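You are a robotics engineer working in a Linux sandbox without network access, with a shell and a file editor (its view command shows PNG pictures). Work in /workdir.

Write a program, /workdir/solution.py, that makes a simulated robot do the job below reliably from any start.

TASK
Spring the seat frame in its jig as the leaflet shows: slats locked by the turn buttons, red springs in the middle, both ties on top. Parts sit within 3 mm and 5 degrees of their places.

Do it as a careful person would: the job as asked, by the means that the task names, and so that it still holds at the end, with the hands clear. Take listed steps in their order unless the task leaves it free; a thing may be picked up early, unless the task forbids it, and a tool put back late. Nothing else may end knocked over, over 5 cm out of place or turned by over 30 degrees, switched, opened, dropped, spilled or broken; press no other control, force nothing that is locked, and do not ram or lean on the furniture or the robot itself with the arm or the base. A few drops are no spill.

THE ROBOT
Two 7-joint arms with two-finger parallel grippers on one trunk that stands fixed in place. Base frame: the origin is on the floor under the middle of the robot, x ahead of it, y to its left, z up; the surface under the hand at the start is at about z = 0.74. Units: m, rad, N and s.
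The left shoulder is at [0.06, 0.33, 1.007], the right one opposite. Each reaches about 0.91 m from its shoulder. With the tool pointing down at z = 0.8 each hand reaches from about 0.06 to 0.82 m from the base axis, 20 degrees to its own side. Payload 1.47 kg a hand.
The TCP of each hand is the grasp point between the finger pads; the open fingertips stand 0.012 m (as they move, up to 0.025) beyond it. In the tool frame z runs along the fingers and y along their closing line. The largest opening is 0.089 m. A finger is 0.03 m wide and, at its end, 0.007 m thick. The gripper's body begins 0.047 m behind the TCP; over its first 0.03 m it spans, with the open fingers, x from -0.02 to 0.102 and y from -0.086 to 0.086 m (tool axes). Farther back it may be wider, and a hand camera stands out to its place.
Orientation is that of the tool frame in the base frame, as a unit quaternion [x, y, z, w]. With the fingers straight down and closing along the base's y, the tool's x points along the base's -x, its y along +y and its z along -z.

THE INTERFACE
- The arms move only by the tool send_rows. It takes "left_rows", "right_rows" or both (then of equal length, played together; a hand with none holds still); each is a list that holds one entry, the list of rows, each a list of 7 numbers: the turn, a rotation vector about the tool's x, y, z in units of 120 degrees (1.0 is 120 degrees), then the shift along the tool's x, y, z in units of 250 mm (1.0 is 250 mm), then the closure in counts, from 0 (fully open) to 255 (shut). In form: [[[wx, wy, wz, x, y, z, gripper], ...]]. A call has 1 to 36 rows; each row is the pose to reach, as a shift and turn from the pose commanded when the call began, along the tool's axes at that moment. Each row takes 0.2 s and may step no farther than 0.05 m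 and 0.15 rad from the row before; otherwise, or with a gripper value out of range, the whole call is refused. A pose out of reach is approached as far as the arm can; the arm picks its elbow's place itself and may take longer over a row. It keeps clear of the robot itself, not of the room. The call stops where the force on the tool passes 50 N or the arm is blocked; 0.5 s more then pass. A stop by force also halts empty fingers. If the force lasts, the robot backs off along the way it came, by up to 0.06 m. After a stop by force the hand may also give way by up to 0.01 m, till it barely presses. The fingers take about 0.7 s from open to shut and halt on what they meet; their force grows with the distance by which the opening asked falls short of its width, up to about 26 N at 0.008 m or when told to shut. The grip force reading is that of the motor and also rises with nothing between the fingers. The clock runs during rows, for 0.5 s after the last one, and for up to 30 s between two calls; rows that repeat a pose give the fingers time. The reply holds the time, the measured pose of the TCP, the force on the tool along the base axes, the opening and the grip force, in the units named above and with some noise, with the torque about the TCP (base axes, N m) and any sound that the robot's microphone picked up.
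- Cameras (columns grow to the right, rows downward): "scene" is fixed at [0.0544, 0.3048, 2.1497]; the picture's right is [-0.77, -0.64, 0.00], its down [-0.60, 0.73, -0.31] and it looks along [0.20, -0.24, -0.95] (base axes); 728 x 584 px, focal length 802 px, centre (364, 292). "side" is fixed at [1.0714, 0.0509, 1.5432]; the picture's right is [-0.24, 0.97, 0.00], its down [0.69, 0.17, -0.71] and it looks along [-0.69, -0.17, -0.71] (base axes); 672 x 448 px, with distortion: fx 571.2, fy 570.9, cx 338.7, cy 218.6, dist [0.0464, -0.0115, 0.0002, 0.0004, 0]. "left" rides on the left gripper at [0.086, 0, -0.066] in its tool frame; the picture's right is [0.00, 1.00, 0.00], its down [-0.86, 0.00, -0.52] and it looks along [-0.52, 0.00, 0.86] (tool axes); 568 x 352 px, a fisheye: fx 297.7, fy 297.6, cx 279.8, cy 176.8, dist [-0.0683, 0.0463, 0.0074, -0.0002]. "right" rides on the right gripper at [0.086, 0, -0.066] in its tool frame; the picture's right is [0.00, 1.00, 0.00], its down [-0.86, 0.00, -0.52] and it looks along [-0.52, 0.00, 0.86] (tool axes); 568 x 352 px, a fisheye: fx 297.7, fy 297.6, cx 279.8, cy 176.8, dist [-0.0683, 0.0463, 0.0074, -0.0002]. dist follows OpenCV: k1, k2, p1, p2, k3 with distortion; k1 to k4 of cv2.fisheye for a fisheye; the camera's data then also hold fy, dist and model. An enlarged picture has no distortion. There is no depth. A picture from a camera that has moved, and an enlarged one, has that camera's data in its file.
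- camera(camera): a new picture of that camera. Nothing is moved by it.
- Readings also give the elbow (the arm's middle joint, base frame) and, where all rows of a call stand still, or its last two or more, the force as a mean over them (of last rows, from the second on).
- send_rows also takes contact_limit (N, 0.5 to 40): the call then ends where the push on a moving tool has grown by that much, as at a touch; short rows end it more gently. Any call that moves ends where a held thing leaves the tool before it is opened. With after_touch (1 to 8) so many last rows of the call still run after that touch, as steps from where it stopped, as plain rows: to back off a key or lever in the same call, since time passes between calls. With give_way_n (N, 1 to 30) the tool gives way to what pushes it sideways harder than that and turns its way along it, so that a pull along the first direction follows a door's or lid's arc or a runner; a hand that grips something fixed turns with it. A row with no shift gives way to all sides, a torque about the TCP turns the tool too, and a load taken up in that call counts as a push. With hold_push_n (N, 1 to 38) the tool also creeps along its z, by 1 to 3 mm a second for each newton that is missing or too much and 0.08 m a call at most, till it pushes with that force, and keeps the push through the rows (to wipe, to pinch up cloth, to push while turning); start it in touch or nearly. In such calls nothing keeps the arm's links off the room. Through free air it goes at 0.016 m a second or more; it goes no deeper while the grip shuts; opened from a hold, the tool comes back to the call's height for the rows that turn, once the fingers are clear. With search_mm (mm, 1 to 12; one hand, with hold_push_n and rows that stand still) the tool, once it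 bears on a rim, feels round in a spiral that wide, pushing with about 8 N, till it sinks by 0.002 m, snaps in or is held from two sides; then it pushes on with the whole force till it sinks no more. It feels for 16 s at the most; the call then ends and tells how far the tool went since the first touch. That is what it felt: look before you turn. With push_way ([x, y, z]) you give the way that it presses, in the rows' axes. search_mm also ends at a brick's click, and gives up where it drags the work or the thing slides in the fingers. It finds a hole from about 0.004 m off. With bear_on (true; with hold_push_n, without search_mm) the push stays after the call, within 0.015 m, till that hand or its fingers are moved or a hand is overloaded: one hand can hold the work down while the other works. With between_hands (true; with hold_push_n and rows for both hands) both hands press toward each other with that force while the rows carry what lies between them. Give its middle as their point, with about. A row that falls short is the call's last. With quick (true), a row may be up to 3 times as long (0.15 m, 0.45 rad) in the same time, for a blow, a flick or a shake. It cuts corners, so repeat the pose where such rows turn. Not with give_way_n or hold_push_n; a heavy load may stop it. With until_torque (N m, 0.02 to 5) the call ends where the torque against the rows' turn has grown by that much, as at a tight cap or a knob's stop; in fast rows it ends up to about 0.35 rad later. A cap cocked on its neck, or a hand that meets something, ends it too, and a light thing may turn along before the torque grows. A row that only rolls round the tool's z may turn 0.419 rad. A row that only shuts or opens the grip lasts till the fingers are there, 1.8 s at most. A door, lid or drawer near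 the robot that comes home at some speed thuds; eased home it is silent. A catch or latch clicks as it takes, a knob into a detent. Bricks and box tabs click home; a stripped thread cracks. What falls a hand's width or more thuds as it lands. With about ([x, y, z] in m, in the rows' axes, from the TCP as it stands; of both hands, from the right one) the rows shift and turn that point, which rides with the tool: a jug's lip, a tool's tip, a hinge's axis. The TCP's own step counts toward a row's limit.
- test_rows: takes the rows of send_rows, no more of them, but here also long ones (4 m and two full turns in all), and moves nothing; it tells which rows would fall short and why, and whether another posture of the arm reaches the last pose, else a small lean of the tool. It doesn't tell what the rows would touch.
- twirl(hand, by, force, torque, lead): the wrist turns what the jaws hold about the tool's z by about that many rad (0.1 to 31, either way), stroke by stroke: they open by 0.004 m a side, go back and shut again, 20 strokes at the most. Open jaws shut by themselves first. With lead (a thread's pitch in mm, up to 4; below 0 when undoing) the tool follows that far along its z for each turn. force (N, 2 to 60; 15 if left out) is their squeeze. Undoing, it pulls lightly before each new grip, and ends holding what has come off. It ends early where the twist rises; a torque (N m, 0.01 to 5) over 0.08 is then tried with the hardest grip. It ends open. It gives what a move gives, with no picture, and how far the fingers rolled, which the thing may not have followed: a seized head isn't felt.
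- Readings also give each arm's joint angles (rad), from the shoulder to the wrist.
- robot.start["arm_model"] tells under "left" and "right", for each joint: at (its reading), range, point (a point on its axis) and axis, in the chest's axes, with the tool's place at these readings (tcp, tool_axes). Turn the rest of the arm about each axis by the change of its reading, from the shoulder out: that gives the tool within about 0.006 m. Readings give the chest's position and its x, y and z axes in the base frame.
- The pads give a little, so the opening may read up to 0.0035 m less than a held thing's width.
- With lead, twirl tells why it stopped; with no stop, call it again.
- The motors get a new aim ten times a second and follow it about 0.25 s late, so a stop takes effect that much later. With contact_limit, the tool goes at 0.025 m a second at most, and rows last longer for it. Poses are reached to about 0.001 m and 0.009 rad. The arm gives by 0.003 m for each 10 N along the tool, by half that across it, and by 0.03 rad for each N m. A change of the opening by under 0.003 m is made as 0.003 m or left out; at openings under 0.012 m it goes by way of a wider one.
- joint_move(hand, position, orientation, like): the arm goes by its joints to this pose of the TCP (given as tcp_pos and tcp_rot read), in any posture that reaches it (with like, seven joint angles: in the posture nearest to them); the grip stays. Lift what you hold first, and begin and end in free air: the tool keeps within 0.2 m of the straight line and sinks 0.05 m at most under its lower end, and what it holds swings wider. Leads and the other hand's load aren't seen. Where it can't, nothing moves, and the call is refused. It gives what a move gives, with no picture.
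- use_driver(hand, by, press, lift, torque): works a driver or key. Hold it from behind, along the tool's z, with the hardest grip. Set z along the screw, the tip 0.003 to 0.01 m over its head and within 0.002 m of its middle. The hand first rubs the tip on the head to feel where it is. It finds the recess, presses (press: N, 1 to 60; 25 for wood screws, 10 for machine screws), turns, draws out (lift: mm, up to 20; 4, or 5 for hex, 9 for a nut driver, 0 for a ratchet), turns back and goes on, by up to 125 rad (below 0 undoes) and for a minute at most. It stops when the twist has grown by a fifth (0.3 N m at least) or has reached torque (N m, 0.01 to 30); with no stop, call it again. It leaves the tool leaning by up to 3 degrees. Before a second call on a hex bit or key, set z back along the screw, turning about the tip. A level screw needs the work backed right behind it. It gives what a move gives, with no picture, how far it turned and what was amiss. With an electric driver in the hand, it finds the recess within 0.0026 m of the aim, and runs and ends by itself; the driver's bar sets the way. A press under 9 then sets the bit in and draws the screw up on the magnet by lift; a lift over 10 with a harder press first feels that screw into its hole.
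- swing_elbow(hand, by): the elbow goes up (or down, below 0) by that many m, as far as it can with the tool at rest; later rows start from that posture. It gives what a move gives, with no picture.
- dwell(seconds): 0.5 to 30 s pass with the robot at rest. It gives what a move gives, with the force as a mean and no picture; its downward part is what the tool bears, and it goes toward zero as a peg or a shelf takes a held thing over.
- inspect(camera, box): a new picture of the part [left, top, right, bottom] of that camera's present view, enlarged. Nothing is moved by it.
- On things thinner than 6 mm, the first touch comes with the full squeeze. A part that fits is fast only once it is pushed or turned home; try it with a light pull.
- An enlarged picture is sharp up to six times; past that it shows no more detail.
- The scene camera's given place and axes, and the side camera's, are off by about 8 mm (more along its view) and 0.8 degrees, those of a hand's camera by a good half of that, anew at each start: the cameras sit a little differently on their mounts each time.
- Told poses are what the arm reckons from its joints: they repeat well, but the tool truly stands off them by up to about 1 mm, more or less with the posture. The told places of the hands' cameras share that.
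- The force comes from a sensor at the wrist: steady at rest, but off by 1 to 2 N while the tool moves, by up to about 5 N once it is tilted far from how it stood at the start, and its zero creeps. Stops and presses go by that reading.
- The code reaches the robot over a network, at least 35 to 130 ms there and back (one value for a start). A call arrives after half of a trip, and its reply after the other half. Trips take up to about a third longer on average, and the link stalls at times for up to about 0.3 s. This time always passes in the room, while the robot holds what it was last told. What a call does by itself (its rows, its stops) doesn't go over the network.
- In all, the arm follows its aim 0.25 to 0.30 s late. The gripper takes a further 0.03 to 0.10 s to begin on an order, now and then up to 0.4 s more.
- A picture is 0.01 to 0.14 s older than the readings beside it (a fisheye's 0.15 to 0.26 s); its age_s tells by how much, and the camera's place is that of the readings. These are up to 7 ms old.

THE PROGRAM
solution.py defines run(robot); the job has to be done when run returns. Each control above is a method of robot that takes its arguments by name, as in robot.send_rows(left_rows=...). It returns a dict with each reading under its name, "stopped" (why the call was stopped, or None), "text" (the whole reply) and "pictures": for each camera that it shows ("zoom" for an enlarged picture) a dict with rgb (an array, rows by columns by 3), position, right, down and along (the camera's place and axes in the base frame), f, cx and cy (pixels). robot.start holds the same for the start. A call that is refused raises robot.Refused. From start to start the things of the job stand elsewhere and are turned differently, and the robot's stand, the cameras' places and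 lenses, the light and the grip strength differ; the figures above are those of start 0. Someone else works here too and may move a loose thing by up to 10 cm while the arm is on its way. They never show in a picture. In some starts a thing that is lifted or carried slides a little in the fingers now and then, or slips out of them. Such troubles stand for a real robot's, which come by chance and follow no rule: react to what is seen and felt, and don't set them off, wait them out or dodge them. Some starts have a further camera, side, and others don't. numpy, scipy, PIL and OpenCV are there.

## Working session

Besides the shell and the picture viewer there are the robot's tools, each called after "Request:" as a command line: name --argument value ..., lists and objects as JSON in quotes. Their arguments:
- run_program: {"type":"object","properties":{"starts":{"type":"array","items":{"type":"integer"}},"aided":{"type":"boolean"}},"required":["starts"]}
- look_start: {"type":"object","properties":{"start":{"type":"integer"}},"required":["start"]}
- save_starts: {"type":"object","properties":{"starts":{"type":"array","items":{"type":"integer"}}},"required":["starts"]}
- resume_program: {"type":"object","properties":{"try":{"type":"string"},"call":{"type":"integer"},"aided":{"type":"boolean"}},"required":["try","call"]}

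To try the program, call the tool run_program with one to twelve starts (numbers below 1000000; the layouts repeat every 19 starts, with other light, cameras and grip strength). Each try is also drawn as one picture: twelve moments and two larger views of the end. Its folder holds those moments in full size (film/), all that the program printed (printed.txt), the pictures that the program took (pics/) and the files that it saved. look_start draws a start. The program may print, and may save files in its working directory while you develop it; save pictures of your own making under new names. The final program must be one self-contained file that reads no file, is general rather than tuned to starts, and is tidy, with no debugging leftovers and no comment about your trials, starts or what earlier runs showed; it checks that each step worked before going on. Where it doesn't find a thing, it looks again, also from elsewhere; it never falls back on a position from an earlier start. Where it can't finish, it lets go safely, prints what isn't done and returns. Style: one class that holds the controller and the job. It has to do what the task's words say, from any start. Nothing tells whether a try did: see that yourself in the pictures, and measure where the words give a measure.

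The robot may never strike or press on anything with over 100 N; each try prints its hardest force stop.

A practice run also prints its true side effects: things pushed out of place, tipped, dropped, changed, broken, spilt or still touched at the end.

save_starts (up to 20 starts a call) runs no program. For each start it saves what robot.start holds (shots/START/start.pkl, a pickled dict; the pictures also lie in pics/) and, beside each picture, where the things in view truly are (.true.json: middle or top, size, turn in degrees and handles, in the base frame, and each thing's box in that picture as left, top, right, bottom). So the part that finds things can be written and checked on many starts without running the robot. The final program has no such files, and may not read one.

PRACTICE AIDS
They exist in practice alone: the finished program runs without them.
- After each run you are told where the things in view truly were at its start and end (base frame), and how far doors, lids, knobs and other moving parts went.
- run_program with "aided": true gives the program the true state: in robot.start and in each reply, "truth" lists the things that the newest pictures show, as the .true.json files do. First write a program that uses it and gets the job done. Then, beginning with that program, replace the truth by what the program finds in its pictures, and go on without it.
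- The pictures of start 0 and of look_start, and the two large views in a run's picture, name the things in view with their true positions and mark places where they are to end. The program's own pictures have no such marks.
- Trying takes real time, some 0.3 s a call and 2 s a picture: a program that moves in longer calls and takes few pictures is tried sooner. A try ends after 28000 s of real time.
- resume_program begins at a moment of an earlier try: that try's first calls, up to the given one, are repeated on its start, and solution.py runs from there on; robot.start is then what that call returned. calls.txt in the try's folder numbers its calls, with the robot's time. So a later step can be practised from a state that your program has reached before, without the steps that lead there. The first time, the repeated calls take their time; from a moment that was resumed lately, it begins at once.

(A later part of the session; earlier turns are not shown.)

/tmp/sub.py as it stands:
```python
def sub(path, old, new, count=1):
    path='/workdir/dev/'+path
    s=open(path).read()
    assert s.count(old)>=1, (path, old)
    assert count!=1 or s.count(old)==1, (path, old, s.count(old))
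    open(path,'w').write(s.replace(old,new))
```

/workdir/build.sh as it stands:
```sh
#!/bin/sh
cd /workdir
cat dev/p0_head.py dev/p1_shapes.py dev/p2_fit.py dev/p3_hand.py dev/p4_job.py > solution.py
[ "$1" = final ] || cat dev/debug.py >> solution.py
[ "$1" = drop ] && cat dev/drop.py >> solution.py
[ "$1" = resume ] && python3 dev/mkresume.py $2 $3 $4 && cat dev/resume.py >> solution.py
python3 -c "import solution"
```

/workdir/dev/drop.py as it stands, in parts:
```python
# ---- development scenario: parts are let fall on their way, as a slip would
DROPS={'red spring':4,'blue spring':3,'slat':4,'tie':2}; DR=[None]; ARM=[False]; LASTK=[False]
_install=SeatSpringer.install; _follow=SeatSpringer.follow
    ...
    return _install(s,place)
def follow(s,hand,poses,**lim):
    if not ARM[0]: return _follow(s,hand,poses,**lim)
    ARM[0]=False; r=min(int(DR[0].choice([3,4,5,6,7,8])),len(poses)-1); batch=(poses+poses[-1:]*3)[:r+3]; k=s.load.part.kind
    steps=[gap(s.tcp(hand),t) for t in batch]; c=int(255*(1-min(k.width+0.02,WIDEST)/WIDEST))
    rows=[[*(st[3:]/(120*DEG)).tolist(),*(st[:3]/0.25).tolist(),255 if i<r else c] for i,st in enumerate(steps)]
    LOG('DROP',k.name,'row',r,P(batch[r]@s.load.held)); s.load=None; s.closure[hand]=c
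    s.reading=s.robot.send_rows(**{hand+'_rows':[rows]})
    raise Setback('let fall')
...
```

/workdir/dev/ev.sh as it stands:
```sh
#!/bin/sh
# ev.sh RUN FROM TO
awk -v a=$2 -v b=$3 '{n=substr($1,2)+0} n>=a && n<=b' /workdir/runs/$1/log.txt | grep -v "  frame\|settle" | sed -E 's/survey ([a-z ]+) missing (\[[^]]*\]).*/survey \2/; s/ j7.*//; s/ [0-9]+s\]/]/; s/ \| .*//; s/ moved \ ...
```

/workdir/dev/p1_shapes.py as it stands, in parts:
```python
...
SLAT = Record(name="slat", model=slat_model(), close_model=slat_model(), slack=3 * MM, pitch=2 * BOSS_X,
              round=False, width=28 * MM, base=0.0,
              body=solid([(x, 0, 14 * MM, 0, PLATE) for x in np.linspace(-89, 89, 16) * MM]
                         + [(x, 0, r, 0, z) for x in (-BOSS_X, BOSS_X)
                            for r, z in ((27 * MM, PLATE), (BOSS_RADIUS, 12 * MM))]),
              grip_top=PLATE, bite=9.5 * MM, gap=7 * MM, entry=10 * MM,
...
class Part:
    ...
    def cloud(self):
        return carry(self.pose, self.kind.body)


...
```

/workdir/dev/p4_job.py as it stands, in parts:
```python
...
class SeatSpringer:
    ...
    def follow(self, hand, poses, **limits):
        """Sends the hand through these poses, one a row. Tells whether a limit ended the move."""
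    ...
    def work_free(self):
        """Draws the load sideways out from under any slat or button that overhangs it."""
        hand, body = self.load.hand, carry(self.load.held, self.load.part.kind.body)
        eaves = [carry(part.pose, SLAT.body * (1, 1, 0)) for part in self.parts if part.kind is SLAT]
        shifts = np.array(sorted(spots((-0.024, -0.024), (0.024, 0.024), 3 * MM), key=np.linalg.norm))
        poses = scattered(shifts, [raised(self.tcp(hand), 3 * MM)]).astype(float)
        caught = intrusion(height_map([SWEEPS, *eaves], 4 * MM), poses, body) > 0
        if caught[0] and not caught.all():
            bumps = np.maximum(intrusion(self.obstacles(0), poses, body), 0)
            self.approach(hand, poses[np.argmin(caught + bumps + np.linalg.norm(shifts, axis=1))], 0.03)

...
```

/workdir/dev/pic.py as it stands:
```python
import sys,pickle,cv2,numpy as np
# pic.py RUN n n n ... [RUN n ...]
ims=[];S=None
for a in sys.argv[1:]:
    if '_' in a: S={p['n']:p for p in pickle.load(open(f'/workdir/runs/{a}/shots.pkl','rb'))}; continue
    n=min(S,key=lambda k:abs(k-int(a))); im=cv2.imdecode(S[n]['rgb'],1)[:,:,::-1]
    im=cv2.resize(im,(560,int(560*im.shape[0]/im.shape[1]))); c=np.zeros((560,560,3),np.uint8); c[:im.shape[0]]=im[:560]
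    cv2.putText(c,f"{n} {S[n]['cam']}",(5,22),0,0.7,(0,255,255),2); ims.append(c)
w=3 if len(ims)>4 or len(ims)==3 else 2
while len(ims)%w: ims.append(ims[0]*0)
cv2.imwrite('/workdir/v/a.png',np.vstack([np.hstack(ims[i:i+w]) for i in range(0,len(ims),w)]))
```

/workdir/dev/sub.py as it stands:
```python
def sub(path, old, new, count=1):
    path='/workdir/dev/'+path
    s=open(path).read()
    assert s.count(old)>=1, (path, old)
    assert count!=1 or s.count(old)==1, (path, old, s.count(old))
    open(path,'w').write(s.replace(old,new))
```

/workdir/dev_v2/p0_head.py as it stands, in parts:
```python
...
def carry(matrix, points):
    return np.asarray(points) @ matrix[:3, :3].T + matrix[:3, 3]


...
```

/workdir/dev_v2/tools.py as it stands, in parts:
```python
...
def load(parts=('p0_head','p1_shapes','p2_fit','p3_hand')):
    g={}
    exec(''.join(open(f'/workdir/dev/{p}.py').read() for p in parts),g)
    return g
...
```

```bash
cd /workdir && dev/ev.sh 025_start18 320 372; echo; dev/ev.sh 025_start17 545 625;  python3 dev/pic.py 025_start18 327 332 338 345 350 356
```

```text
[321]   approach False [-0.3 1.2 -0.4 -2.4 2.6 4.9]
[322]   gripped w 0.0524 held [4.0 0.0 41.2]
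[322]  install (-42.0 -31.0 40.5 y0.0 t0.0)
[322] DROP red row 7 (0.2 83.9 125.1 y70.3 t51.8)
[323] ## Setback: let fall
[329] survey [0, 0, 0, 0]
[329] PICK right red (-3.3 63.8 42.5 y57.2 t4.6)  pitch 5 span 52
[332]   locate (-1.9 64.6 51.2 y71.4 t4.9) 0.70 0.69 seen 1.00
[334]   approach True [-0.3 0.1 11.8 0.5 0.4 1.6]
[336]   gripped w 0.0524 held [-0.3 -0.0 57.1]
[336]  install (-42.0 -31.0 40.5 y0.0 t0.0)
[339]   load True 0.72 0.71 seen 0.97
[344]   approach True [-0.1 0.8 8.5 -2.2 -6.0 -3.5]
[346]   load True 0.69 0.66 seen 0.96
[352]   approach True [-0.1 0.6 8.9 0.4 1.4 -5.2]
[354]   load True 0.68 0.66 seen 0.97
[360]   approach True [-1.2 0.1 8.8 -0.4 -4.3 -1.0]
[362]   load True 0.66 0.65 seen 0.97
[368]   approach True [-1.6 0.6 8.1 -0.1 -4.0 -1.5]
[370]   load True 0.63 0.63 seen 0.96
[370] ## Setback: a red won't go into its place
[370]  aside (-25.0 -260.0 7.5 y0.0 t0.0) slant 19

[546]   load True 0.66 0.65 seen 0.84
[548]   approach True [0.7 0.8 2.7 -1.5 -5.1 0.4]
[557] survey [0, 0, 0, 0]
[557] PICK right blue (55.4 261.3 -9.7 y-83.8 t89.6)  pitch 45 span 52
[561]   locate (56.3 261.8 -5.5 y-83.4 t89.8) 0.92 0.92 seen 1.00
[563]   approach False [0.3 0.4 0.3 2.3 -1.8 1.8]
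[564]   gripped w 0.0524 held [25.4 0.0 31.7]
[564]  aside (-125.0 260.0 7.5 y0.0 t0.0) slant 45
[565] STOP stopped in row 9 (right hand): the held thing left the tool; the commanded pose is now the measured one
[565] ## Setback: a blue slipped out of the fingers
[566] STOP stopped in row 2 (right hand): the held thing left the tool; the commanded pose is now the measured one
[566] ## Setback: stopped in row 2 (right hand): the held thing left the tool; the commanded pose is now the measured one
[573] survey [0, 0, 0, 0]
[573] PICK right blue (-13.2 260.0 -8.2 y-107.1 t90.0)  pitch 45 span 52
[577]   locate (-12.7 260.9 -5.4 y-107.5 t89.8) 0.92 0.91 seen 1.00
[579]   approach False [-0.4 -0.2 0.3 -2.0 -7.0 0.9]
[580]   gripped w 0.0524 held [24.6 0.0 31.6]
[580]  aside (-125.0 260.0 7.5 y0.0 t0.0) slant 44
[583]   load True 0.86 0.51 seen 0.89
[585]   approach True [1.1 0.5 2.3 -2.7 0.3 3.3]
[594] survey [0, 0, 0, 0]
[594] PICK left blue (-109.5 251.1 6.1 y173.6 t1.2)  pitch 1 span 52
[597]   locate (-109.9 251.1 6.6 y173.6 t0.3) 0.80 0.80 seen 1.00
[599]   approach False [-0.5 -0.6 -0.7 -1.3 2.8 2.6]
[600]   gripped w 0.052 held [-0.5 0.0 41.0]
[600]  install (42.0 -93.0 40.5 y0.0 t0.0)
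[601] STOP stopped in row 14 (left hand): the held thing left the tool; the commanded pose is now the measured one
[601] ## Setback: stopped in row 14 (left hand): the held thing left the tool; the commanded pose is now the measured one
[601]  aside (-165.0 100.0 7.5 y0.0 t0.0) slant 0
[602] ## Setback: a blue slipped out of the fingers
[608] survey [0, 0, 0, 0]
[608] PICK right blue (-161.7 62.2 -7.1 y-156.0 t89.8)  pitch 0 span 52
[611]   locate (-161.3 62.7 -5.1 y-156.1 t89.9) 0.92 0.91 seen 1.00
[613]   approach False [-0.2 0.4 -0.3 -1.8 1.1 -0.4]
[614]   gripped w 0.0524 held [-36.4 0.0 6.0]
[614]  aside (-165.0 280.0 7.5 y90.0 t0.0) slant 90
[618]   load True 0.68 0.66 seen 0.76
[620]   approach True [0.3 -0.2 2.4 2.7 -0.7 -4.9]
```

View /workdir/v/a.png

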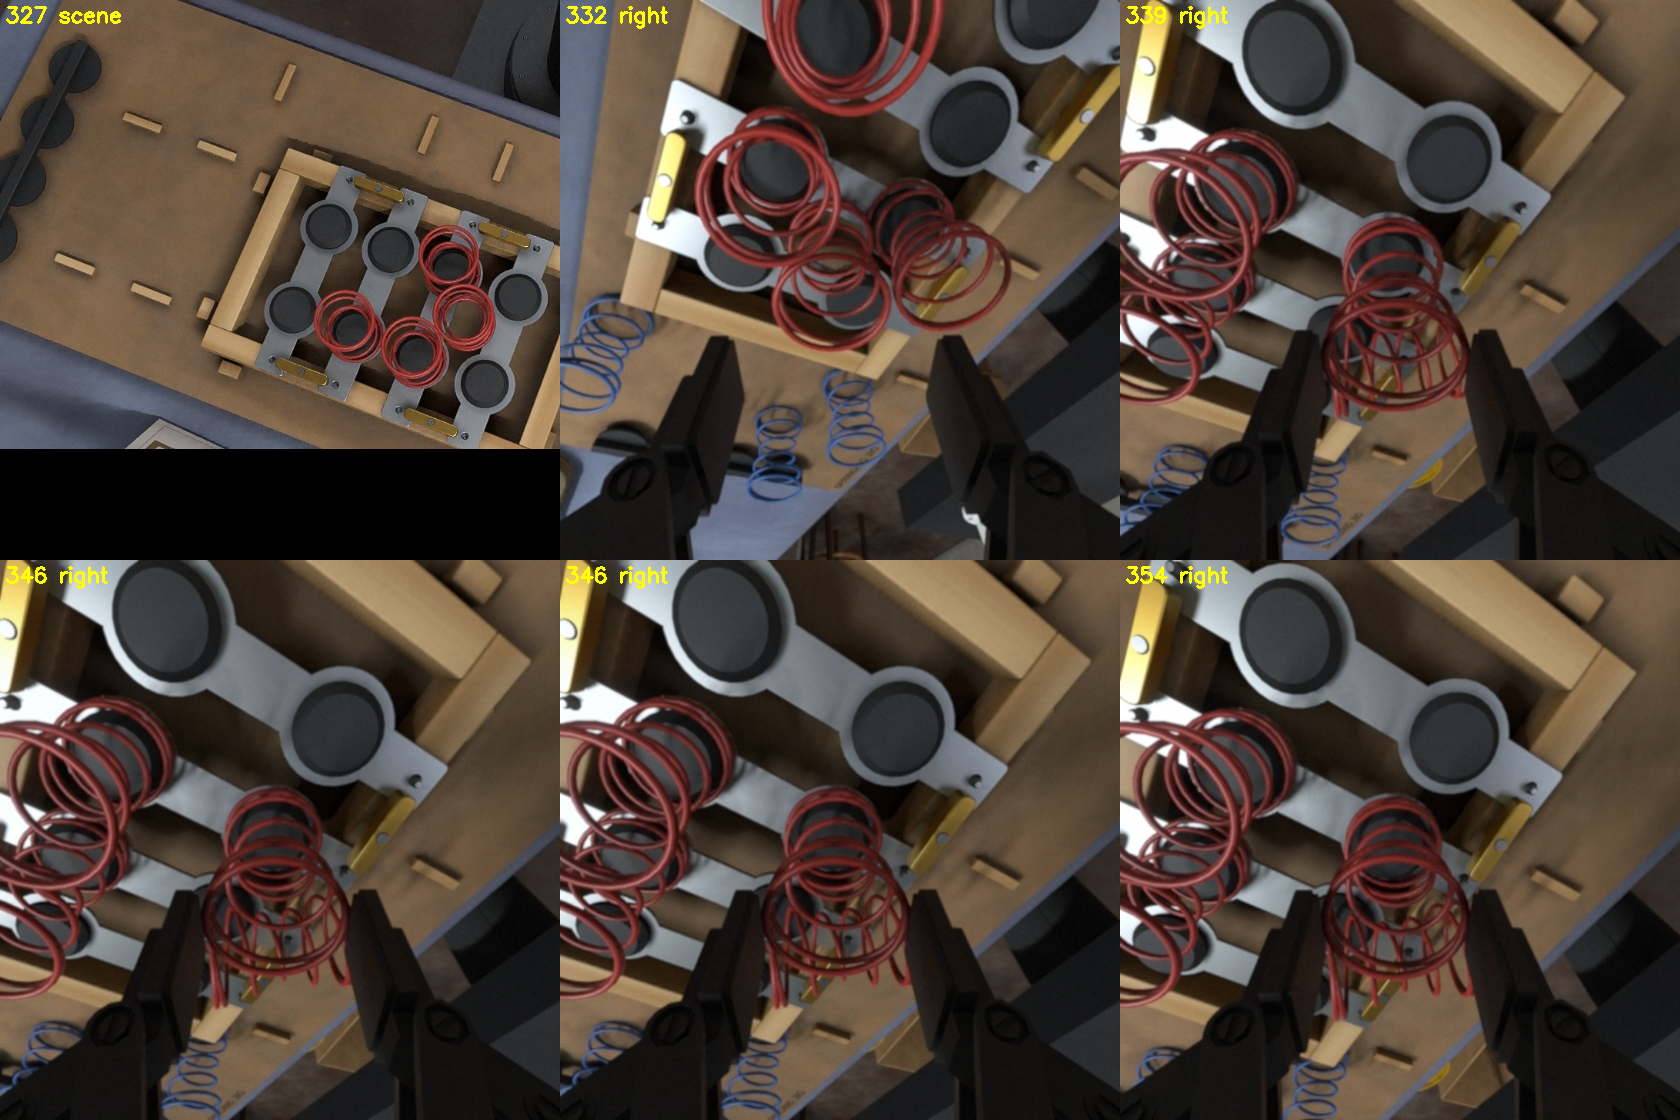

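```bash
cd /workdir && grep -H -B3 "left the tool\|slipped" runs/0*/log.txt | grep -v "settle\|frame" | grep "STOP\|slipped\|install\|aside" | sed -E 's/runs\///; s/\/log.txt//' | cut -c1-120
```

```text
011_start0-[265 491s]  install (42.0 0.0 69.0 y90.0 t0.0)
011_start0:[266 491s] STOP stopped in row 10 (left hand): the held thing left the tool; the commanded pose is now the me
011_start0:[266 494s] ## Setback: a tie slipped out of the fingers | 0.93 0.93 seen 0.76
013_start0-[336 629s]  install (-42.0 0.0 69.0 y90.0 t0.0)
013_start0:[338 635s] STOP stopped in row 6 (right hand): the held thing left the tool; the commanded pose is now the me
013_start0:[338 636s] ## Setback: a tie slipped out of the fingers | 0.65 0.65 seen 0.71
013_start3-[44 102s]  install (0.0 31.0 0.0 y0.0 t0.0)
013_start3:[45 102s] STOP stopped in row 5 (right hand): the held thing left the tool; the commanded pose is now the mea
013_start3:[45 104s] ## Setback: a slat slipped out of the fingers | 0.98 0.98 seen 0.96
013_start6-[318 596s]  install (42.0 0.0 69.0 y90.0 t0.0)
013_start6:[319 596s] STOP stopped in row 6 (left hand): the held thing left the tool; the commanded pose is now the mea
013_start6:[319 598s] ## Setback: a tie slipped out of the fingers | 0.95 0.95 seen 0.72
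014_start4-[185 373s]  install (42.0 -31.0 40.5 y0.0 t0.0)
014_start4:[186 373s] STOP stopped in row 6 (left hand): the held thing left the tool; the commanded pose is now the mea
014_start4:[186 375s] ## Setback: a red spring slipped out of the fingers | 0.73 0.73 seen 1.00
016_start18-[97 214s]  install (0.0 -31.0 0.0 y0.0 t0.0)
016_start18:[98 214s] STOP stopped in row 6 (right hand): the held thing left the tool; the commanded pose is now the me
016_start18:[98 216s] ## Setback: a slat slipped out of the fingers | 0.91 0.91 seen 1.00
017_start18-[936 1770s]  aside (-185.0 360.0 7.5 y0.0 t0.0) slant 88
017_start18:[940 1774s] STOP stopped in row 3 (left hand): the held thing left the tool; the commanded pose is now the m
017_start18:[940 1776s] ## Setback: a red spring slipped out of the fingers | 0.90 0.88 seen 0.92
025_start1-[447 840s]  aside (-145.0 250.0 7.5 y0.0 t0.0) slant 46
025_start1:[448 840s] STOP stopped in row 3 (left hand): the held thing left the tool; the commanded pose is now the mea
025_start1:[448 841s] ## Setback: a blue spring slipped out of the fingers | 0.95 0.95 seen 1.00
025_start17-[564 1098s]  aside (-125.0 260.0 7.5 y0.0 t0.0) slant 45
025_start17:[565 1098s] STOP stopped in row 9 (right hand): the held thing left the tool; the commanded pose is now the 
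025_start17:[565 1101s] ## Setback: a blue spring slipped out of the fingers | 0.92 0.92 seen 1.00
025_start17:[566 1101s] STOP stopped in row 2 (right hand): the held thing left the tool; the commanded pose is now the 
025_start17-[600 1172s]  install (42.0 -93.0 40.5 y0.0 t0.0)
025_start17:[601 1172s] STOP stopped in row 14 (left hand): the held thing left the tool; the commanded pose is now the 
025_start17-[601 1175s]  aside (-165.0 100.0 7.5 y0.0 t0.0) slant 0
025_start17:[602 1178s] ## Setback: a blue spring slipped out of the fingers | 0.80 0.80 seen 1.00
```

```bash
cd /workdir && python3 - <<'E'
import sys; sys.path.insert(0,'/workdir/dev')
from sub import sub
sub('p4_job.py','''        """Draws the load sideways out from under any slat or button that overhangs it."""
        hand, body = self.load.hand, carry(self.load.held, self.load.part.kind.body)
        eaves = [carry(part.pose, SLAT.body * (1, 1, 0)) for part in self.parts if part.kind is SLAT]
''','''        """Draws the load sideways from under any slat, button or coil that it would lift with it."""
        hand, kind = self.load.hand, self.load.part.kind
        body = carry(self.load.held, kind.body)
        eaves = [carry(part.pose, SLAT.body * (1, 1, 0)) if part.kind is SLAT else part.cloud()
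                 for part in self.parts if part.kind is SLAT or kind.round]
''')
sub('drop.py','r=min(int(DR[0].choice([3,4,5,6,7,8])),len(poses)-1)','r=int(DR[0].integers(5,max(6,min(15,len(poses)))))')
sub('drop.py',"DROPS={'red spring':4,'blue spring':3,'slat':4,'tie':2}","DROPS={'red spring':3,'blue spring':3,'slat':3,'tie':2}")
sub('drop.py',"def follow(s,hand,poses,**lim):\n    if not ARM[0]:","def follow(s,hand,poses,**lim):\n    if not ARM[0] or len(poses)<6:")
E
./build.sh drop
```

```text
(no output)
```

Request:
run_program --starts '[0,3,7,10,16,18]'

```text
start 0: the program ran to its end; ended at 1577 s after 765 calls; force stops 0; side effects: none; picture: runs/026_start0/film.png
truly, at the start (base frame, m): steel spring slat middle [0.295, 0.035, 0.766], turned 0.0 degrees; steel spring slat middle [0.295, -0.195, 0.766], turned 0.0 degrees; steel spring slat middle [0.46, -0.305, 0.766], turned -90.0 degrees; steel spring slat middle [0.46, -0.385, 0.766], turned -90.0 degrees; blue coil spring middle [0.355, 0.145, 0.789], turned -90.0 degrees; blue coil spring middle [0.397, 0.23, 0.789], turned -50.0 degrees; red coil spring middle [0.315, 0.23, 0.789], turned -10.0 degrees; red coil spring middle [0.428, 0.145, 0.789], turned 30.0 degrees; red coil spring middle [0.501, 0.145, 0.789], turned 70.0 degrees; red coil spring middle [0.561, 0.23, 0.789], turned 110.0 degrees; blue coil spring middle [0.479, 0.23, 0.789], turned 150.0 degrees; blue coil spring middle [0.574, 0.145, 0.789], turned -170.0 degrees; spring tie middle [0.45, 0.316, 0.763], turned 0.0 degrees; spring tie middle [0.407, -0.512, 0.763], turned 161.0 degrees; front right turn button middle [0.374, -0.142, 0.791], turned to 0.0 degrees (shut 0.0, open 90.0); back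 right turn button middle [0.556, -0.142, 0.791], turned to 0.0 degrees (shut 0.0, open 90.0)
truly, at the end (base frame, m): steel spring slat middle [0.466, 0.013, 0.788], turned 90.0 degrees; steel spring slat middle [0.465, -0.049, 0.788], turned -90.0 degrees; steel spring slat middle [0.465, -0.111, 0.788], turned -90.0 degrees; steel spring slat middle [0.465, -0.174, 0.788], turned -90.0 degrees; blue coil spring middle [0.423, -0.174, 0.823], turned -156.0 degrees; blue coil spring middle [0.423, 0.013, 0.823], turned 10.0 degrees; red coil spring middle [0.423, -0.049, 0.823], turned -51.0 degrees; red coil spring middle [0.423, -0.11, 0.823], turned 47.0 degrees; red coil spring middle [0.507, -0.05, 0.823], turned -5.0 degrees; red coil spring middle [0.508, -0.112, 0.823], turned 108.0 degrees; blue coil spring middle [0.508, 0.012, 0.823], turned -132.0 degrees; blue coil spring middle [0.507, -0.173, 0.823], turned -119.0 degrees; spring tie middle [0.507, -0.081, 0.862], turned -90.0 degrees; spring tie middle [0.423, -0.08, 0.862], turned 90.0 degrees; yellow air stapler magazine slide middle [0.314, 0.818, 0.762], slid to 0.0 (shut 0.0, open 0.11); yellow air stapler trigger middle [0.364, 0.864, 0.762], turned to -0.0 degrees (shut 0.0, open 14.0)
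truly, parts that move: front right turn button turns from 0 (shut) to 90 (open) degrees: 0 at the start, 0 to 89.7 on the way, 89.7 at the end; back right turn button turns from 0 (shut) to 90 (open) degrees: 0 at the start, 0 to 89.8 on the way, 89.8 at the end; yellow air stapler magazine slide slides from 0 (shut) to 110 (open) mm: 0 at the start, 0 to 0 on the way, 0 at the end; yellow air stapler trigger turns from 0 (shut) to 14 (open) degrees: -0 at the start, -0 to -0 on the way, -0 at the end; front left turn button turns from 0 (shut) to 90 (open) degrees: 0 at the start, 0 to 89.5 on the way, 89.5 at the end; back left turn button turns from 0 (shut) to 90 (open) degrees: 0 at the start, 0 to 89.8 on the way, 89.8 at the end
[45] Setback: let fall
[79] Setback: let fall
[93] Setback: a slat slipped out of the fingers
[107] Setback: the fingers did not get hold of a slat
[121] Setback: let fall
[153] Setback: a slat slipped out of the fingers
[267] Setback: let fall
[296] Setback: let fall
[328] Setback: the fingers did not get hold of a red spring
[342] Setback: let fall
[356] Setback: the fingers did not get hold of a red spring
[370] Setback: the fingers did not get hold of a red spring
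[482] Setback: let fall
[512] Setback: let fall
[587] Setback: a blue spring slipped out of the fingers
[620] Setback: let fall
[629] Setback: a blue spring is not where it was expected
[701] Setback: let fall
[734] Setback: let fall
[765] The seat frame is sprung.

start 3: the program ran to its end; ended at 311 s after 129 calls; force stops 0; side effects: none; picture: runs/026_start3/film.png
truly, at the start (base frame, m): steel spring slat middle [0.445, 0.035, 0.766], turned 0.0 degrees; steel spring slat middle [0.445, -0.195, 0.766], turned 0.0 degrees; steel spring slat middle [0.61, -0.305, 0.766], turned -90.0 degrees; steel spring slat middle [0.61, -0.385, 0.766], turned -90.0 degrees; blue coil spring middle [0.505, 0.145, 0.789], turned -90.0 degrees; blue coil spring middle [0.547, 0.23, 0.789], turned -50.0 degrees; red coil spring middle [0.465, 0.23, 0.789], turned -10.0 degrees; red coil spring middle [0.578, 0.145, 0.789], turned 30.0 degrees; red coil spring middle [0.651, 0.145, 0.789], turned 70.0 degrees; red coil spring middle [0.711, 0.23, 0.789], turned 110.0 degrees; blue coil spring middle [0.629, 0.23, 0.789], turned 150.0 degrees; blue coil spring middle [0.724, 0.145, 0.789], turned -170.0 degrees; spring tie middle [0.6, 0.316, 0.763], turned 0.0 degrees; spring tie middle [0.6, -0.47, 0.763], turned 0.0 degrees; front right turn button middle [0.524, -0.142, 0.791], turned to -0.0 degrees (shut 0.0, open 90.0); front left turn button middle [0.524, -0.018, 0.791], turned to -0.0 degrees (shut 0.0, open 90.0)
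truly, at the end (base frame, m): steel spring slat middle [0.615, 0.013, 0.788], turned -90.0 degrees; steel spring slat middle [0.501, -0.105, 0.796], turned 48.0 degrees; steel spring slat middle [0.614, -0.09, 0.788], turned -90.0 degrees; steel spring slat middle [0.616, -0.173, 0.806], turned -90.0 degrees; blue coil spring middle [0.505, 0.145, 0.789], turned -90.0 degrees; blue coil spring middle [0.547, 0.23, 0.789], turned -50.0 degrees; red coil spring middle [0.465, 0.23, 0.789], turned -10.0 degrees; red coil spring middle [0.578, 0.145, 0.789], turned 30.0 degrees; red coil spring middle [0.651, 0.145, 0.789], turned 70.0 degrees; red coil spring middle [0.711, 0.23, 0.789], turned 110.0 degrees; blue coil spring middle [0.629, 0.23, 0.789], turned 150.0 degrees; blue coil spring middle [0.724, 0.145, 0.789], turned -170.0 degrees; spring tie middle [0.6, 0.316, 0.763], turned 0.0 degrees; spring tie middle [0.6, -0.47, 0.763], turned 0.0 degrees; yellow air stapler hose coupler middle [0.356, 0.882, 0.762], turned -82.0 degrees
truly, parts that move: front right turn button turns from 0 (shut) to 90 (open) degrees: -0 at the start, -0 to 0.3 on the way, 0.2 at the end; front left turn button turns from 0 (shut) to 90 (open) degrees: -0 at the start, -0 to -0 on the way, 0 at the end; back left turn button turns from 0 (shut) to 90 (open) degrees: 0 at the start, 0 to 0 on the way, 0 at the end; back right turn button turns from 0 (shut) to 90 (open) degrees: 0 at the start, 0 to 0 on the way, 0 at the end
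[45] Setback: let fall
[82] Setback: let fall
[124] Setback: a slat won't go into its place
[124] Setback: there is no room to put a slat down
[124] Setback: there is no room to put a slat down
[124] Setback: there is no room to put a slat down
[124] Setback: there is no room to put a slat down
[124] Setback: there is no room to put a slat down
[124] Setback: there is no room to put a slat down
[124] Setback: there is no room to put a slat down
[124] Setback: there is no room to put a slat down
[124] Setback: there is no room to put a slat down
[124] Setback: there is no room to put a slat down
[129] Not done: 3 x slat, 4 x turn button, 4 x red spring, 4 x blue spring, 2 x tie

start 7: the program ran to its end; ended at 1161 s after 553 calls; force stops 0; side effects: none; picture: runs/026_start7/film.png
truly, at the start (base frame, m): steel spring slat middle [0.395, -0.015, 0.766], turned 0.0 degrees; steel spring slat middle [0.395, -0.245, 0.766], turned 0.0 degrees; steel spring slat middle [0.56, -0.355, 0.766], turned -90.0 degrees; steel spring slat middle [0.56, -0.435, 0.766], turned -90.0 degrees; blue coil spring middle [0.455, 0.095, 0.789], turned -90.0 degrees; blue coil spring middle [0.497, 0.18, 0.789], turned -50.0 degrees; red coil spring middle [0.415, 0.18, 0.789], turned -10.0 degrees; red coil spring middle [0.528, 0.095, 0.789], turned 30.0 degrees; red coil spring middle [0.601, 0.095, 0.789], turned 70.0 degrees; red coil spring middle [0.661, 0.18, 0.789], turned 110.0 degrees; blue coil spring middle [0.579, 0.18, 0.789], turned 150.0 degrees; blue coil spring middle [0.674, 0.095, 0.789], turned -170.0 degrees; spring tie middle [0.55, 0.266, 0.763], turned 0.0 degrees; spring tie middle [0.505, -0.59, 0.756], turned -179.0 degrees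; front right turn button middle [0.474, -0.192, 0.791], turned to 0.0 degrees (shut 0.0, open 90.0); front left turn button middle [0.474, -0.068, 0.791], turned to 0.0 degrees (shut 0.0, open 90.0)
truly, at the end (base frame, m): steel spring slat middle [0.564, -0.037, 0.788], turned 90.0 degrees; steel spring slat middle [0.564, -0.1, 0.788], turned -90.0 degrees; steel spring slat middle [0.565, -0.161, 0.788], turned -90.0 degrees; steel spring slat middle [0.565, -0.223, 0.788], turned -90.0 degrees; blue coil spring middle [0.522, -0.224, 0.823], turned -168.0 degrees; blue coil spring middle [0.523, -0.037, 0.823], turned 2.0 degrees; red coil spring middle [0.522, -0.1, 0.823], turned 47.0 degrees; red coil spring middle [0.523, -0.161, 0.823], turned 28.0 degrees; red coil spring middle [0.607, -0.1, 0.823], turned 46.0 degrees; red coil spring middle [0.607, -0.161, 0.823], turned 35.0 degrees; blue coil spring middle [0.607, -0.037, 0.823], turned 151.0 degrees; blue coil spring middle [0.606, -0.224, 0.823], turned -87.0 degrees; spring tie middle [0.523, -0.131, 0.862], turned -90.0 degrees; spring tie middle [0.607, -0.13, 0.862], turned -90.0 degrees; yellow air stapler hose coupler middle [0.306, 0.832, 0.762], turned -82.0 degrees; yellow air stapler magazine slide middle [0.415, 0.768, 0.762], slid to 0.0 (shut 0.0, open 0.11)
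truly, parts that move: front right turn button turns from 0 (shut) to 90 (open) degrees: 0 at the start, 0 to 90 on the way, 90 at the end; front left turn button turns from 0 (shut) to 90 (open) degrees: 0 at the start, 0 to 90 on the way, 90 at the end; yellow air stapler magazine slide slides from 0 (shut) to 110 (open) mm: 0 at the start, 0 to 0 on the way, 0 at the end; back right turn button turns from 0 (shut) to 90 (open) degrees: 0 at the start, 0 to 90 on the way, 90 at the end; back left turn button turns from 0 (shut) to 90 (open) degrees: 0 at the start, 0 to 89.6 on the way, 89.6 at the end
[45] Setback: let fall
[78] Setback: let fall
[109] Setback: let fall
[222] Setback: let fall
[253] Setback: let fall
[301] Setback: let fall
[375] Setback: let fall
[405] Setback: let fall
[436] Setback: let fall
[493] Setback: let fall
[523] Setback: let fall
[553] The seat frame is sprung.

start 10: the program ran to its end; ended at 2039 s after 962 calls; force stops 0; side effects: none; picture: runs/026_start10/film.png
truly, at the start (base frame, m): steel spring slat middle [0.395, 0.185, 0.766], turned 0.0 degrees; steel spring slat middle [0.395, -0.045, 0.766], turned 0.0 degrees; steel spring slat middle [0.56, -0.155, 0.766], turned -90.0 degrees; steel spring slat middle [0.56, -0.235, 0.766], turned -90.0 degrees; blue coil spring middle [0.455, 0.295, 0.789], turned -90.0 degrees; blue coil spring middle [0.497, 0.38, 0.789], turned -50.0 degrees; red coil spring middle [0.415, 0.38, 0.789], turned -10.0 degrees; red coil spring middle [0.528, 0.295, 0.789], turned 30.0 degrees; red coil spring middle [0.601, 0.295, 0.789], turned 70.0 degrees; red coil spring middle [0.661, 0.38, 0.789], turned 110.0 degrees; blue coil spring middle [0.579, 0.38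, 0.789], turned 150.0 degrees; blue coil spring middle [0.674, 0.295, 0.789], turned -170.0 degrees; spring tie middle [0.55, 0.466, 0.763], turned 0.0 degrees; spring tie middle [0.55, -0.32, 0.763], turned 0.0 degrees; front right turn button middle [0.474, 0.008, 0.791], turned to -0.0 degrees (shut 0.0, open 90.0); front left turn button middle [0.474, 0.132, 0.791], turned to -0.0 degrees (shut 0.0, open 90.0)
truly, at the end (base frame, m): steel spring slat middle [0.566, 0.162, 0.788], turned 90.0 degrees; steel spring slat middle [0.565, 0.1, 0.779], turned 90.0 degrees; steel spring slat middle [0.565, 0.038, 0.788], turned -90.0 degrees; steel spring slat middle [0.564, -0.024, 0.788], turned -90.0 degrees; blue coil spring middle [0.524, -0.024, 0.823], turned -175.0 degrees; blue coil spring middle [0.523, 0.163, 0.823], turned 0.0 degrees; red coil spring middle [0.523, 0.101, 0.822], turned -9.0 degrees; red coil spring middle [0.523, 0.038, 0.823], turned 93.0 degrees; red coil spring middle [0.607, 0.039, 0.823], turned 69.0 degrees; red coil spring middle [0.607, 0.1, 0.822], turned -130.0 degrees; blue coil spring middle [0.608, 0.162, 0.823], turned 72.0 degrees; blue coil spring middle [0.606, -0.024, 0.823], turned 175.0 degrees; spring tie middle [0.524, 0.07, 0.862], turned 90.0 degrees; spring tie middle [0.606, 0.07, 0.862], turned 90.0 degrees
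truly, parts that move: front right turn button turns from 0 (shut) to 90 (open) degrees: -0 at the start, -0 to 89.8 on the way, 89.8 at the end; front left turn button turns from 0 (shut) to 90 (open) degrees: -0 at the start, -0 to 89.9 on the way, 89.9 at the end; back left turn button turns from 0 (shut) to 90 (open) degrees: -0 at the start, -0 to 90 on the way, 90 at the end; back right turn button turns from 0 (shut) to 90 (open) degrees: 0 at the start, 0 to 89.8 on the way, 89.8 at the end
[45] Setback: let fall
[60] Setback: the fingers did not get hold of a slat
[76] Setback: the fingers did not get hold of a slat
[92] Setback: the fingers did not get hold of a slat
[108] Setback: the fingers did not get hold of a slat
[124] Setback: the fingers did not get hold of a slat
[140] Setback: the fingers did not get hold of a slat
[156] Setback: the fingers did not get hold of a slat
[172] Setback: the fingers did not get hold of a slat
[188] Setback: the fingers did not get hold of a slat
[218] Setback: let fall
[252] Setback: let fall
[371] Setback: let fall
[402] Setback: let fall
[476] Setback: let fall
[592] Setback: let fall
[622] Setback: let fall
[694] Setback: let fall
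[702] Setback: the right arm fell short
[703] Setback: the right arm fell short
[898] Setback: let fall
[930] Setback: let fall
[962] The seat frame is sprung.

start 16: the program ran to its end; ended at 1392 s after 663 calls; force stops 0; side effects: none; picture: runs/026_start16/film.png
truly, at the start (base frame, m): steel spring slat middle [0.445, 0.035, 0.766], turned 0.0 degrees; steel spring slat middle [0.445, -0.195, 0.766], turned 0.0 degrees; steel spring slat middle [0.61, -0.305, 0.766], turned -90.0 degrees; steel spring slat middle [0.61, -0.385, 0.766], turned -90.0 degrees; blue coil spring middle [0.505, 0.145, 0.789], turned -90.0 degrees; blue coil spring middle [0.547, 0.23, 0.789], turned -50.0 degrees; red coil spring middle [0.465, 0.23, 0.789], turned -10.0 degrees; red coil spring middle [0.578, 0.145, 0.789], turned 30.0 degrees; red coil spring middle [0.651, 0.145, 0.789], turned 70.0 degrees; red coil spring middle [0.711, 0.23, 0.789], turned 110.0 degrees; blue coil spring middle [0.629, 0.23, 0.789], turned 150.0 degrees; blue coil spring middle [0.724, 0.145, 0.789], turned -170.0 degrees; spring tie middle [0.6, 0.316, 0.763], turned 0.0 degrees; spring tie middle [0.6, -0.47, 0.763], turned 0.0 degrees; front right turn button middle [0.524, -0.142, 0.791], turned to -0.0 degrees (shut 0.0, open 90.0); front left turn button middle [0.524, -0.018, 0.791], turned to -0.0 degrees (shut 0.0, open 90.0)
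truly, at the end (base frame, m): steel spring slat middle [0.614, 0.012, 0.788], turned -90.0 degrees; steel spring slat middle [0.615, -0.05, 0.779], turned 90.0 degrees; steel spring slat middle [0.614, -0.112, 0.788], turned -90.0 degrees; steel spring slat middle [0.614, -0.174, 0.788], turned -91.0 degrees; blue coil spring middle [0.657, 0.012, 0.823], turned -111.0 degrees; blue coil spring middle [0.573, 0.012, 0.823], turned -20.0 degrees; red coil spring middle [0.656, -0.113, 0.823], turned 155.0 degrees; red coil spring middle [0.572, -0.112, 0.823], turned 29.0 degrees; red coil spring middle [0.657, -0.051, 0.822], turned 67.0 degrees; red coil spring middle [0.571, -0.05, 0.822], turned 136.0 degrees; blue coil spring middle [0.656, -0.174, 0.823], turned -174.0 degrees; blue coil spring middle [0.572, -0.174, 0.823], turned -144.0 degrees; spring tie middle [0.572, -0.081, 0.862], turned -90.0 degrees; spring tie middle [0.656, -0.082, 0.862], turned -90.0 degrees; yellow air stapler hose coupler middle [0.356, 0.882, 0.762], turned -82.0 degrees
truly, parts that move: front right turn button turns from 0 (shut) to 90 (open) degrees: -0 at the start, -0 to 89.5 on the way, 89.5 at the end; front left turn button turns from 0 (shut) to 90 (open) degrees: -0 at the start, -0 to 89.8 on the way, 89.8 at the end; back right turn button turns from 0 (shut) to 90 (open) degrees: 0 at the start, 0 to 89.9 on the way, 89.9 at the end; back left turn button turns from 0 (shut) to 90 (open) degrees: 0 at the start, 0 to 89.9 on the way, 89.9 at the end
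[45] Setback: let fall
[80] Setback: let fall
[109] Setback: let fall
[249] Setback: let fall
[278] Setback: let fall
[310] Setback: let fall
[442] Setback: let fall
[473] Setback: let fall
[524] Setback: let fall
[599] Setback: let fall
[634] Setback: let fall
[663] The seat frame is sprung.

start 18: the program ran to its end; ended at 382 s after 168 calls; force stops 0; side effects: none; picture: runs/026_start18/film.png
truly, at the start (base frame, m): steel spring slat middle [0.395, 0.035, 0.766], turned 0.0 degrees; steel spring slat middle [0.395, -0.195, 0.766], turned 0.0 degrees; steel spring slat middle [0.56, -0.305, 0.766], turned -90.0 degrees; steel spring slat middle [0.56, -0.385, 0.766], turned -90.0 degrees; blue coil spring middle [0.455, 0.145, 0.789], turned -90.0 degrees; blue coil spring middle [0.497, 0.23, 0.789], turned -50.0 degrees; red coil spring middle [0.415, 0.23, 0.789], turned -10.0 degrees; red coil spring middle [0.528, 0.145, 0.789], turned 30.0 degrees; red coil spring middle [0.601, 0.145, 0.789], turned 70.0 degrees; red coil spring middle [0.661, 0.23, 0.789], turned 110.0 degrees; blue coil spring middle [0.579, 0.23, 0.789], turned 150.0 degrees; blue coil spring middle [0.674, 0.145, 0.789], turned -170.0 degrees; spring tie middle [0.55, 0.316, 0.763], turned 0.0 degrees; spring tie middle [0.55, -0.47, 0.763], turned 0.0 degrees; front right turn button middle [0.474, -0.142, 0.791], turned to -0.0 degrees (shut 0.0, open 90.0); front left turn button middle [0.474, -0.018, 0.791], turned to -0.0 degrees (shut 0.0, open 90.0)
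truly, at the end (base frame, m): steel spring slat middle [0.565, 0.012, 0.788], turned -90.0 degrees; steel spring slat middle [0.565, -0.049, 0.788], turned -90.0 degrees; steel spring slat middle [0.567, -0.161, 0.784], turned 90.0 degrees; steel spring slat middle [0.567, -0.16, 0.796], turned -90.0 degrees; blue coil spring middle [0.455, 0.145, 0.789], turned -90.0 degrees; blue coil spring middle [0.497, 0.23, 0.789], turned -50.0 degrees; red coil spring middle [0.415, 0.23, 0.789], turned -10.0 degrees; red coil spring middle [0.528, 0.145, 0.789], turned 30.0 degrees; red coil spring middle [0.601, 0.145, 0.789], turned 70.0 degrees; red coil spring middle [0.661, 0.23, 0.789], turned 110.0 degrees; blue coil spring middle [0.579, 0.23, 0.789], turned 150.0 degrees; blue coil spring middle [0.674, 0.145, 0.789], turned -170.0 degrees; spring tie middle [0.55, 0.316, 0.763], turned 0.0 degrees; spring tie middle [0.55, -0.47, 0.763], turned 0.0 degrees; yellow air stapler hose coupler middle [0.306, 0.882, 0.762], turned -82.0 degrees; yellow air stapler magazine slide middle [0.415, 0.818, 0.762], slid to 0.0 (shut 0.0, open 0.11)
truly, parts that move: front right turn button turns from 0 (shut) to 90 (open) degrees: -0 at the start, -0 to 2 on the way, 0.2 at the end; front left turn button turns from 0 (shut) to 90 (open) degrees: -0 at the start, -0 to -0 on the way, 0 at the end; yellow air stapler magazine slide slides from 0 (shut) to 110 (open) mm: 0 at the start, 0 to 0 on the way, 0 at the end; back right turn button turns from 0 (shut) to 90 (open) degrees: 0 at the start, 0 to 0.4 on the way, 0.2 at the end
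[45] Setback: let fall
[76] Setback: let fall
[111] Setback: let fall
[163] Setback: a slat won't go into its place
[163] Setback: there is no room to put a slat down
[163] Setback: there is no room to put a slat down
[163] Setback: there is no room to put a slat down
[163] Setback: there is no room to put a slat down
[163] Setback: there is no room to put a slat down
[163] Setback: there is no room to put a slat down
[163] Setback: there is no room to put a slat down
[163] Setback: there is no room to put a slat down
[163] Setback: there is no room to put a slat down
[163] Setback: there is no room to put a slat down
[168] Not done: 2 x slat, 4 x turn button, 4 x red spring, 4 x blue spring, 2 x tie
```

```bash
cd /workdir && dev/ev.sh 026_start10 43 110; echo ...; dev/ev.sh 026_start10 190 240; echo; dev/ev.sh 026_start16 43 150 | grep -v "approach\|gripped"; python3 dev/pic.py 026_start10 54 197 203 026_start16 54 89 118
```

```text
[43]   approach False [0.2 0.5 -0.1 -5.7 2.9 4.8]
[44]   gripped w 0.028 held [0.1 -0.0 18.0]
[44]  install (0.0 31.0 0.0 y0.0 t0.0)
[44] DROP slat row 7 (-123.7 -74.9 37.9 y65.1 t0.4)
[45] ## Setback: let fall
[51] survey [0, 0, 0, 0]
[51] PICK left slat (-147.9 -81.5 -21.9 y70.8 t15.2)  pitch 15 span 43
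[54]   locate (-148.6 -80.0 -16.9 y70.8 t16.7) 0.54 0.54 seen 0.81
[56]   approach True [0.2 -0.8 3.4 -1.8 0.6 -4.0]
[58]   no grip 0.0
[60] ## Setback: the fingers did not get hold of a slat
[66] survey [0, 0, 0, 0]
[66] PICK left slat (-148.6 -80.0 -16.9 y70.8 t16.7)  pitch 17 span 43
[70]   locate (-149.2 -80.2 -17.0 y70.7 t16.3) 0.59 0.59 seen 0.92
[72]   approach True [0.2 -0.4 3.1 4.6 3.2 -1.5]
[74]   no grip 0.0
[76] ## Setback: the fingers did not get hold of a slat
[83] survey [0, 0, 0, 0]
[83] PICK left slat (-149.2 -80.2 -17.0 y70.7 t16.3)  pitch 16 span 43
[86]   locate (-149.7 -80.2 -17.1 y70.2 t17.0) 0.57 0.56 seen 0.86
[88]   approach True [0.0 0.3 3.6 0.3 1.7 -0.3]
[90] STOP stopped in row 1 (left hand): the held thing left the tool; the commanded pose is now the measured one
[90]   no grip 0.0
[92] ## Setback: the fingers did not get hold of a slat
[98] survey [0, 0, 0, 0]
[98] PICK left slat (-149.7 -80.2 -17.1 y70.2 t17.0)  pitch 17 span 43
[102]   locate (-149.7 -80.4 -16.9 y70.3 t16.6) 0.59 0.59 seen 0.91
[104]   approach True [0.0 -0.4 3.3 4.6 -2.9 -0.4]
[106]   no grip 0.0
[108] ## Setback: the fingers did not get hold of a slat
...
[194]   forgot slat (-151.2 -81.1 -17.0 y69.1 t16.5) 0.68/7.7
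[194] survey [0, 0, 0, 0]
[194] PICK left slat (-152.4 -92.2 -28.0 y68.2 t9.7)  pitch 10 span 28
[197]   locate (-154.9 -89.1 -17.5 y68.8 t12.1) 0.62 0.62 seen 0.90
[199]   approach False [0.4 -0.7 -0.5 0.6 -6.4 -1.7]
[201]   approach False [-0.1 0.4 0.1 -0.0 -0.0 -0.0]
[201]   gripped w 0.0276 held [0.4 0.0 17.6]
[201]  install (0.0 31.0 0.0 y0.0 t0.0)
[204]   load True 0.54 0.54 seen 0.53
[206]   approach False [0.5 -0.5 0.8 -3.8 1.0 -1.6]
[211]   locate (0.2 30.6 -0.7 y0.0 t0.4) 0.62 0.62 seen 0.93
[211]   released (-0.3 30.6 -0.8 y-0.0 t0.3)
[211] PICK left slat (-170.0 115.1 -22.3 y90.0 t0.7)  pitch 0 span 28
[214]   locate (-169.7 114.7 -22.5 y90.0 t0.4) 0.99 0.99 seen 0.95
[216]   approach False [-0.4 0.6 0.1 2.8 -2.9 -1.9]
[217]   gripped w 0.0276 held [-0.5 0.0 18.0]
[217]  install (0.0 93.0 0.0 y0.0 t0.0)
[217] DROP slat row 6 (-129.9 124.0 31.2 y109.9 t0.1)
[218] ## Setback: let fall
[224] survey [0, 0, 0, 0]
[224] PICK left slat (-139.2 122.2 -25.4 y103.5 t3.1)  pitch 3 span 43
[227]   locate (-139.4 122.2 -26.1 y103.5 t2.5) 0.90 0.89 seen 0.92
[229]   approach True [-0.1 0.6 4.2 2.4 3.9 -2.2]
[232]   approach False [-0.2 -0.1 0.3 -2.0 -0.2 0.0]
[232]   gripped w 0.0428 held [0.0 42.0 28.2]
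[232]  install (0.0 93.0 0.0 y0.0 t0.0)
[236]   load True 0.57 0.34 seen 0.64
[239]   approach True [0.2 -0.0 1.5 4.2 2.1 -2.2]

[44]  install (0.0 93.0 0.0 y0.0 t0.0)
[44] DROP slat row 6 (-127.1 75.1 38.0 y64.9 t0.8)
[45] ## Setback: let fall
[51] survey [0, 0, 0, 0]
[51] PICK left slat (-142.3 90.7 -16.3 y74.4 t4.7)  pitch 5 span 43
[54]   locate (-141.9 91.7 -19.5 y74.5 t4.9) 1.00 1.00 seen 0.88
[58]  install (0.0 93.0 0.0 y0.0 t0.0)
[61]   load True 0.66 0.56 seen 0.59
[71]   locate (-0.3 92.6 -0.7 y0.1 t0.4) 0.97 0.97 seen 0.86
[71]   released (-0.2 92.6 -0.7 y0.0 t0.3)
[71] PICK right slat (-169.9 -115.2 -21.8 y90.0 t3.2)  pitch 3 span 28
[76]   locate (-169.9 -118.1 -23.4 y90.2 t0.2) 0.97 0.97 seen 1.00
[79]  install (0.0 31.0 0.0 y0.0 t0.0)
[79] DROP slat row 7 (-123.2 -76.7 37.2 y65.1 t0.1)
[80] ## Setback: let fall
[86] survey [0, 0, 0, 0]
[86] PICK right slat (-169.0 -72.3 -14.2 y72.8 t7.4)  pitch 7 span 28
[89]   locate (-169.3 -72.6 -17.1 y72.7 t5.4) 0.67 0.67 seen 0.99
[92]  install (0.0 31.0 0.0 y0.0 t0.0)
[95]   load True 0.55 0.55 seen 0.52
[102]   locate (-0.7 30.8 -1.8 y-0.2 t0.0) 0.64 0.64 seen 0.96
[102]   released (0.1 31.0 -0.9 y-0.2 t0.1)
[102] PICK right slat (-6.0 -224.8 -18.5 y-0.0 t0.6)  pitch 0 span 28
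[105]   locate (-4.8 -225.2 -23.8 y0.0 t0.1) 0.98 0.98 seen 1.00
[108]  install (0.0 -31.0 0.0 y0.0 t0.0)
[108] DROP slat row 8 (-1.6 -93.3 31.4 y0.1 t0.0)
[109] ## Setback: let fall
[115] survey [0, 0, 0, 0]
[115] PICK right slat (-2.2 -113.9 0.7 y-179.9 t1.7)  pitch 0 span 43
[118]   locate (-2.1 -113.9 -1.6 y180.0 t0.1) 0.98 0.98 seen 0.87
[122]  install (0.0 -31.0 0.0 y0.0 t0.0)
[125]   load True 0.56 0.39 seen 0.58
[135]   locate (-1.1 -30.6 -1.7 y-179.9 t0.3) 0.96 seen 0.86
[135]   released (-0.6 -30.7 -0.8 y-180.0 t0.3)
[135] PICK right slat (-5.9 -304.6 -18.8 y-0.1 t1.0)  pitch 0 span 28
[138]   locate (-4.3 -305.2 -23.7 y-0.0 t0.2) 0.98 0.98 seen 1.00
[141]  install (0.0 -93.0 0.0 y0.0 t0.0)
[144]   load True 0.87 0.85 seen 0.52
```

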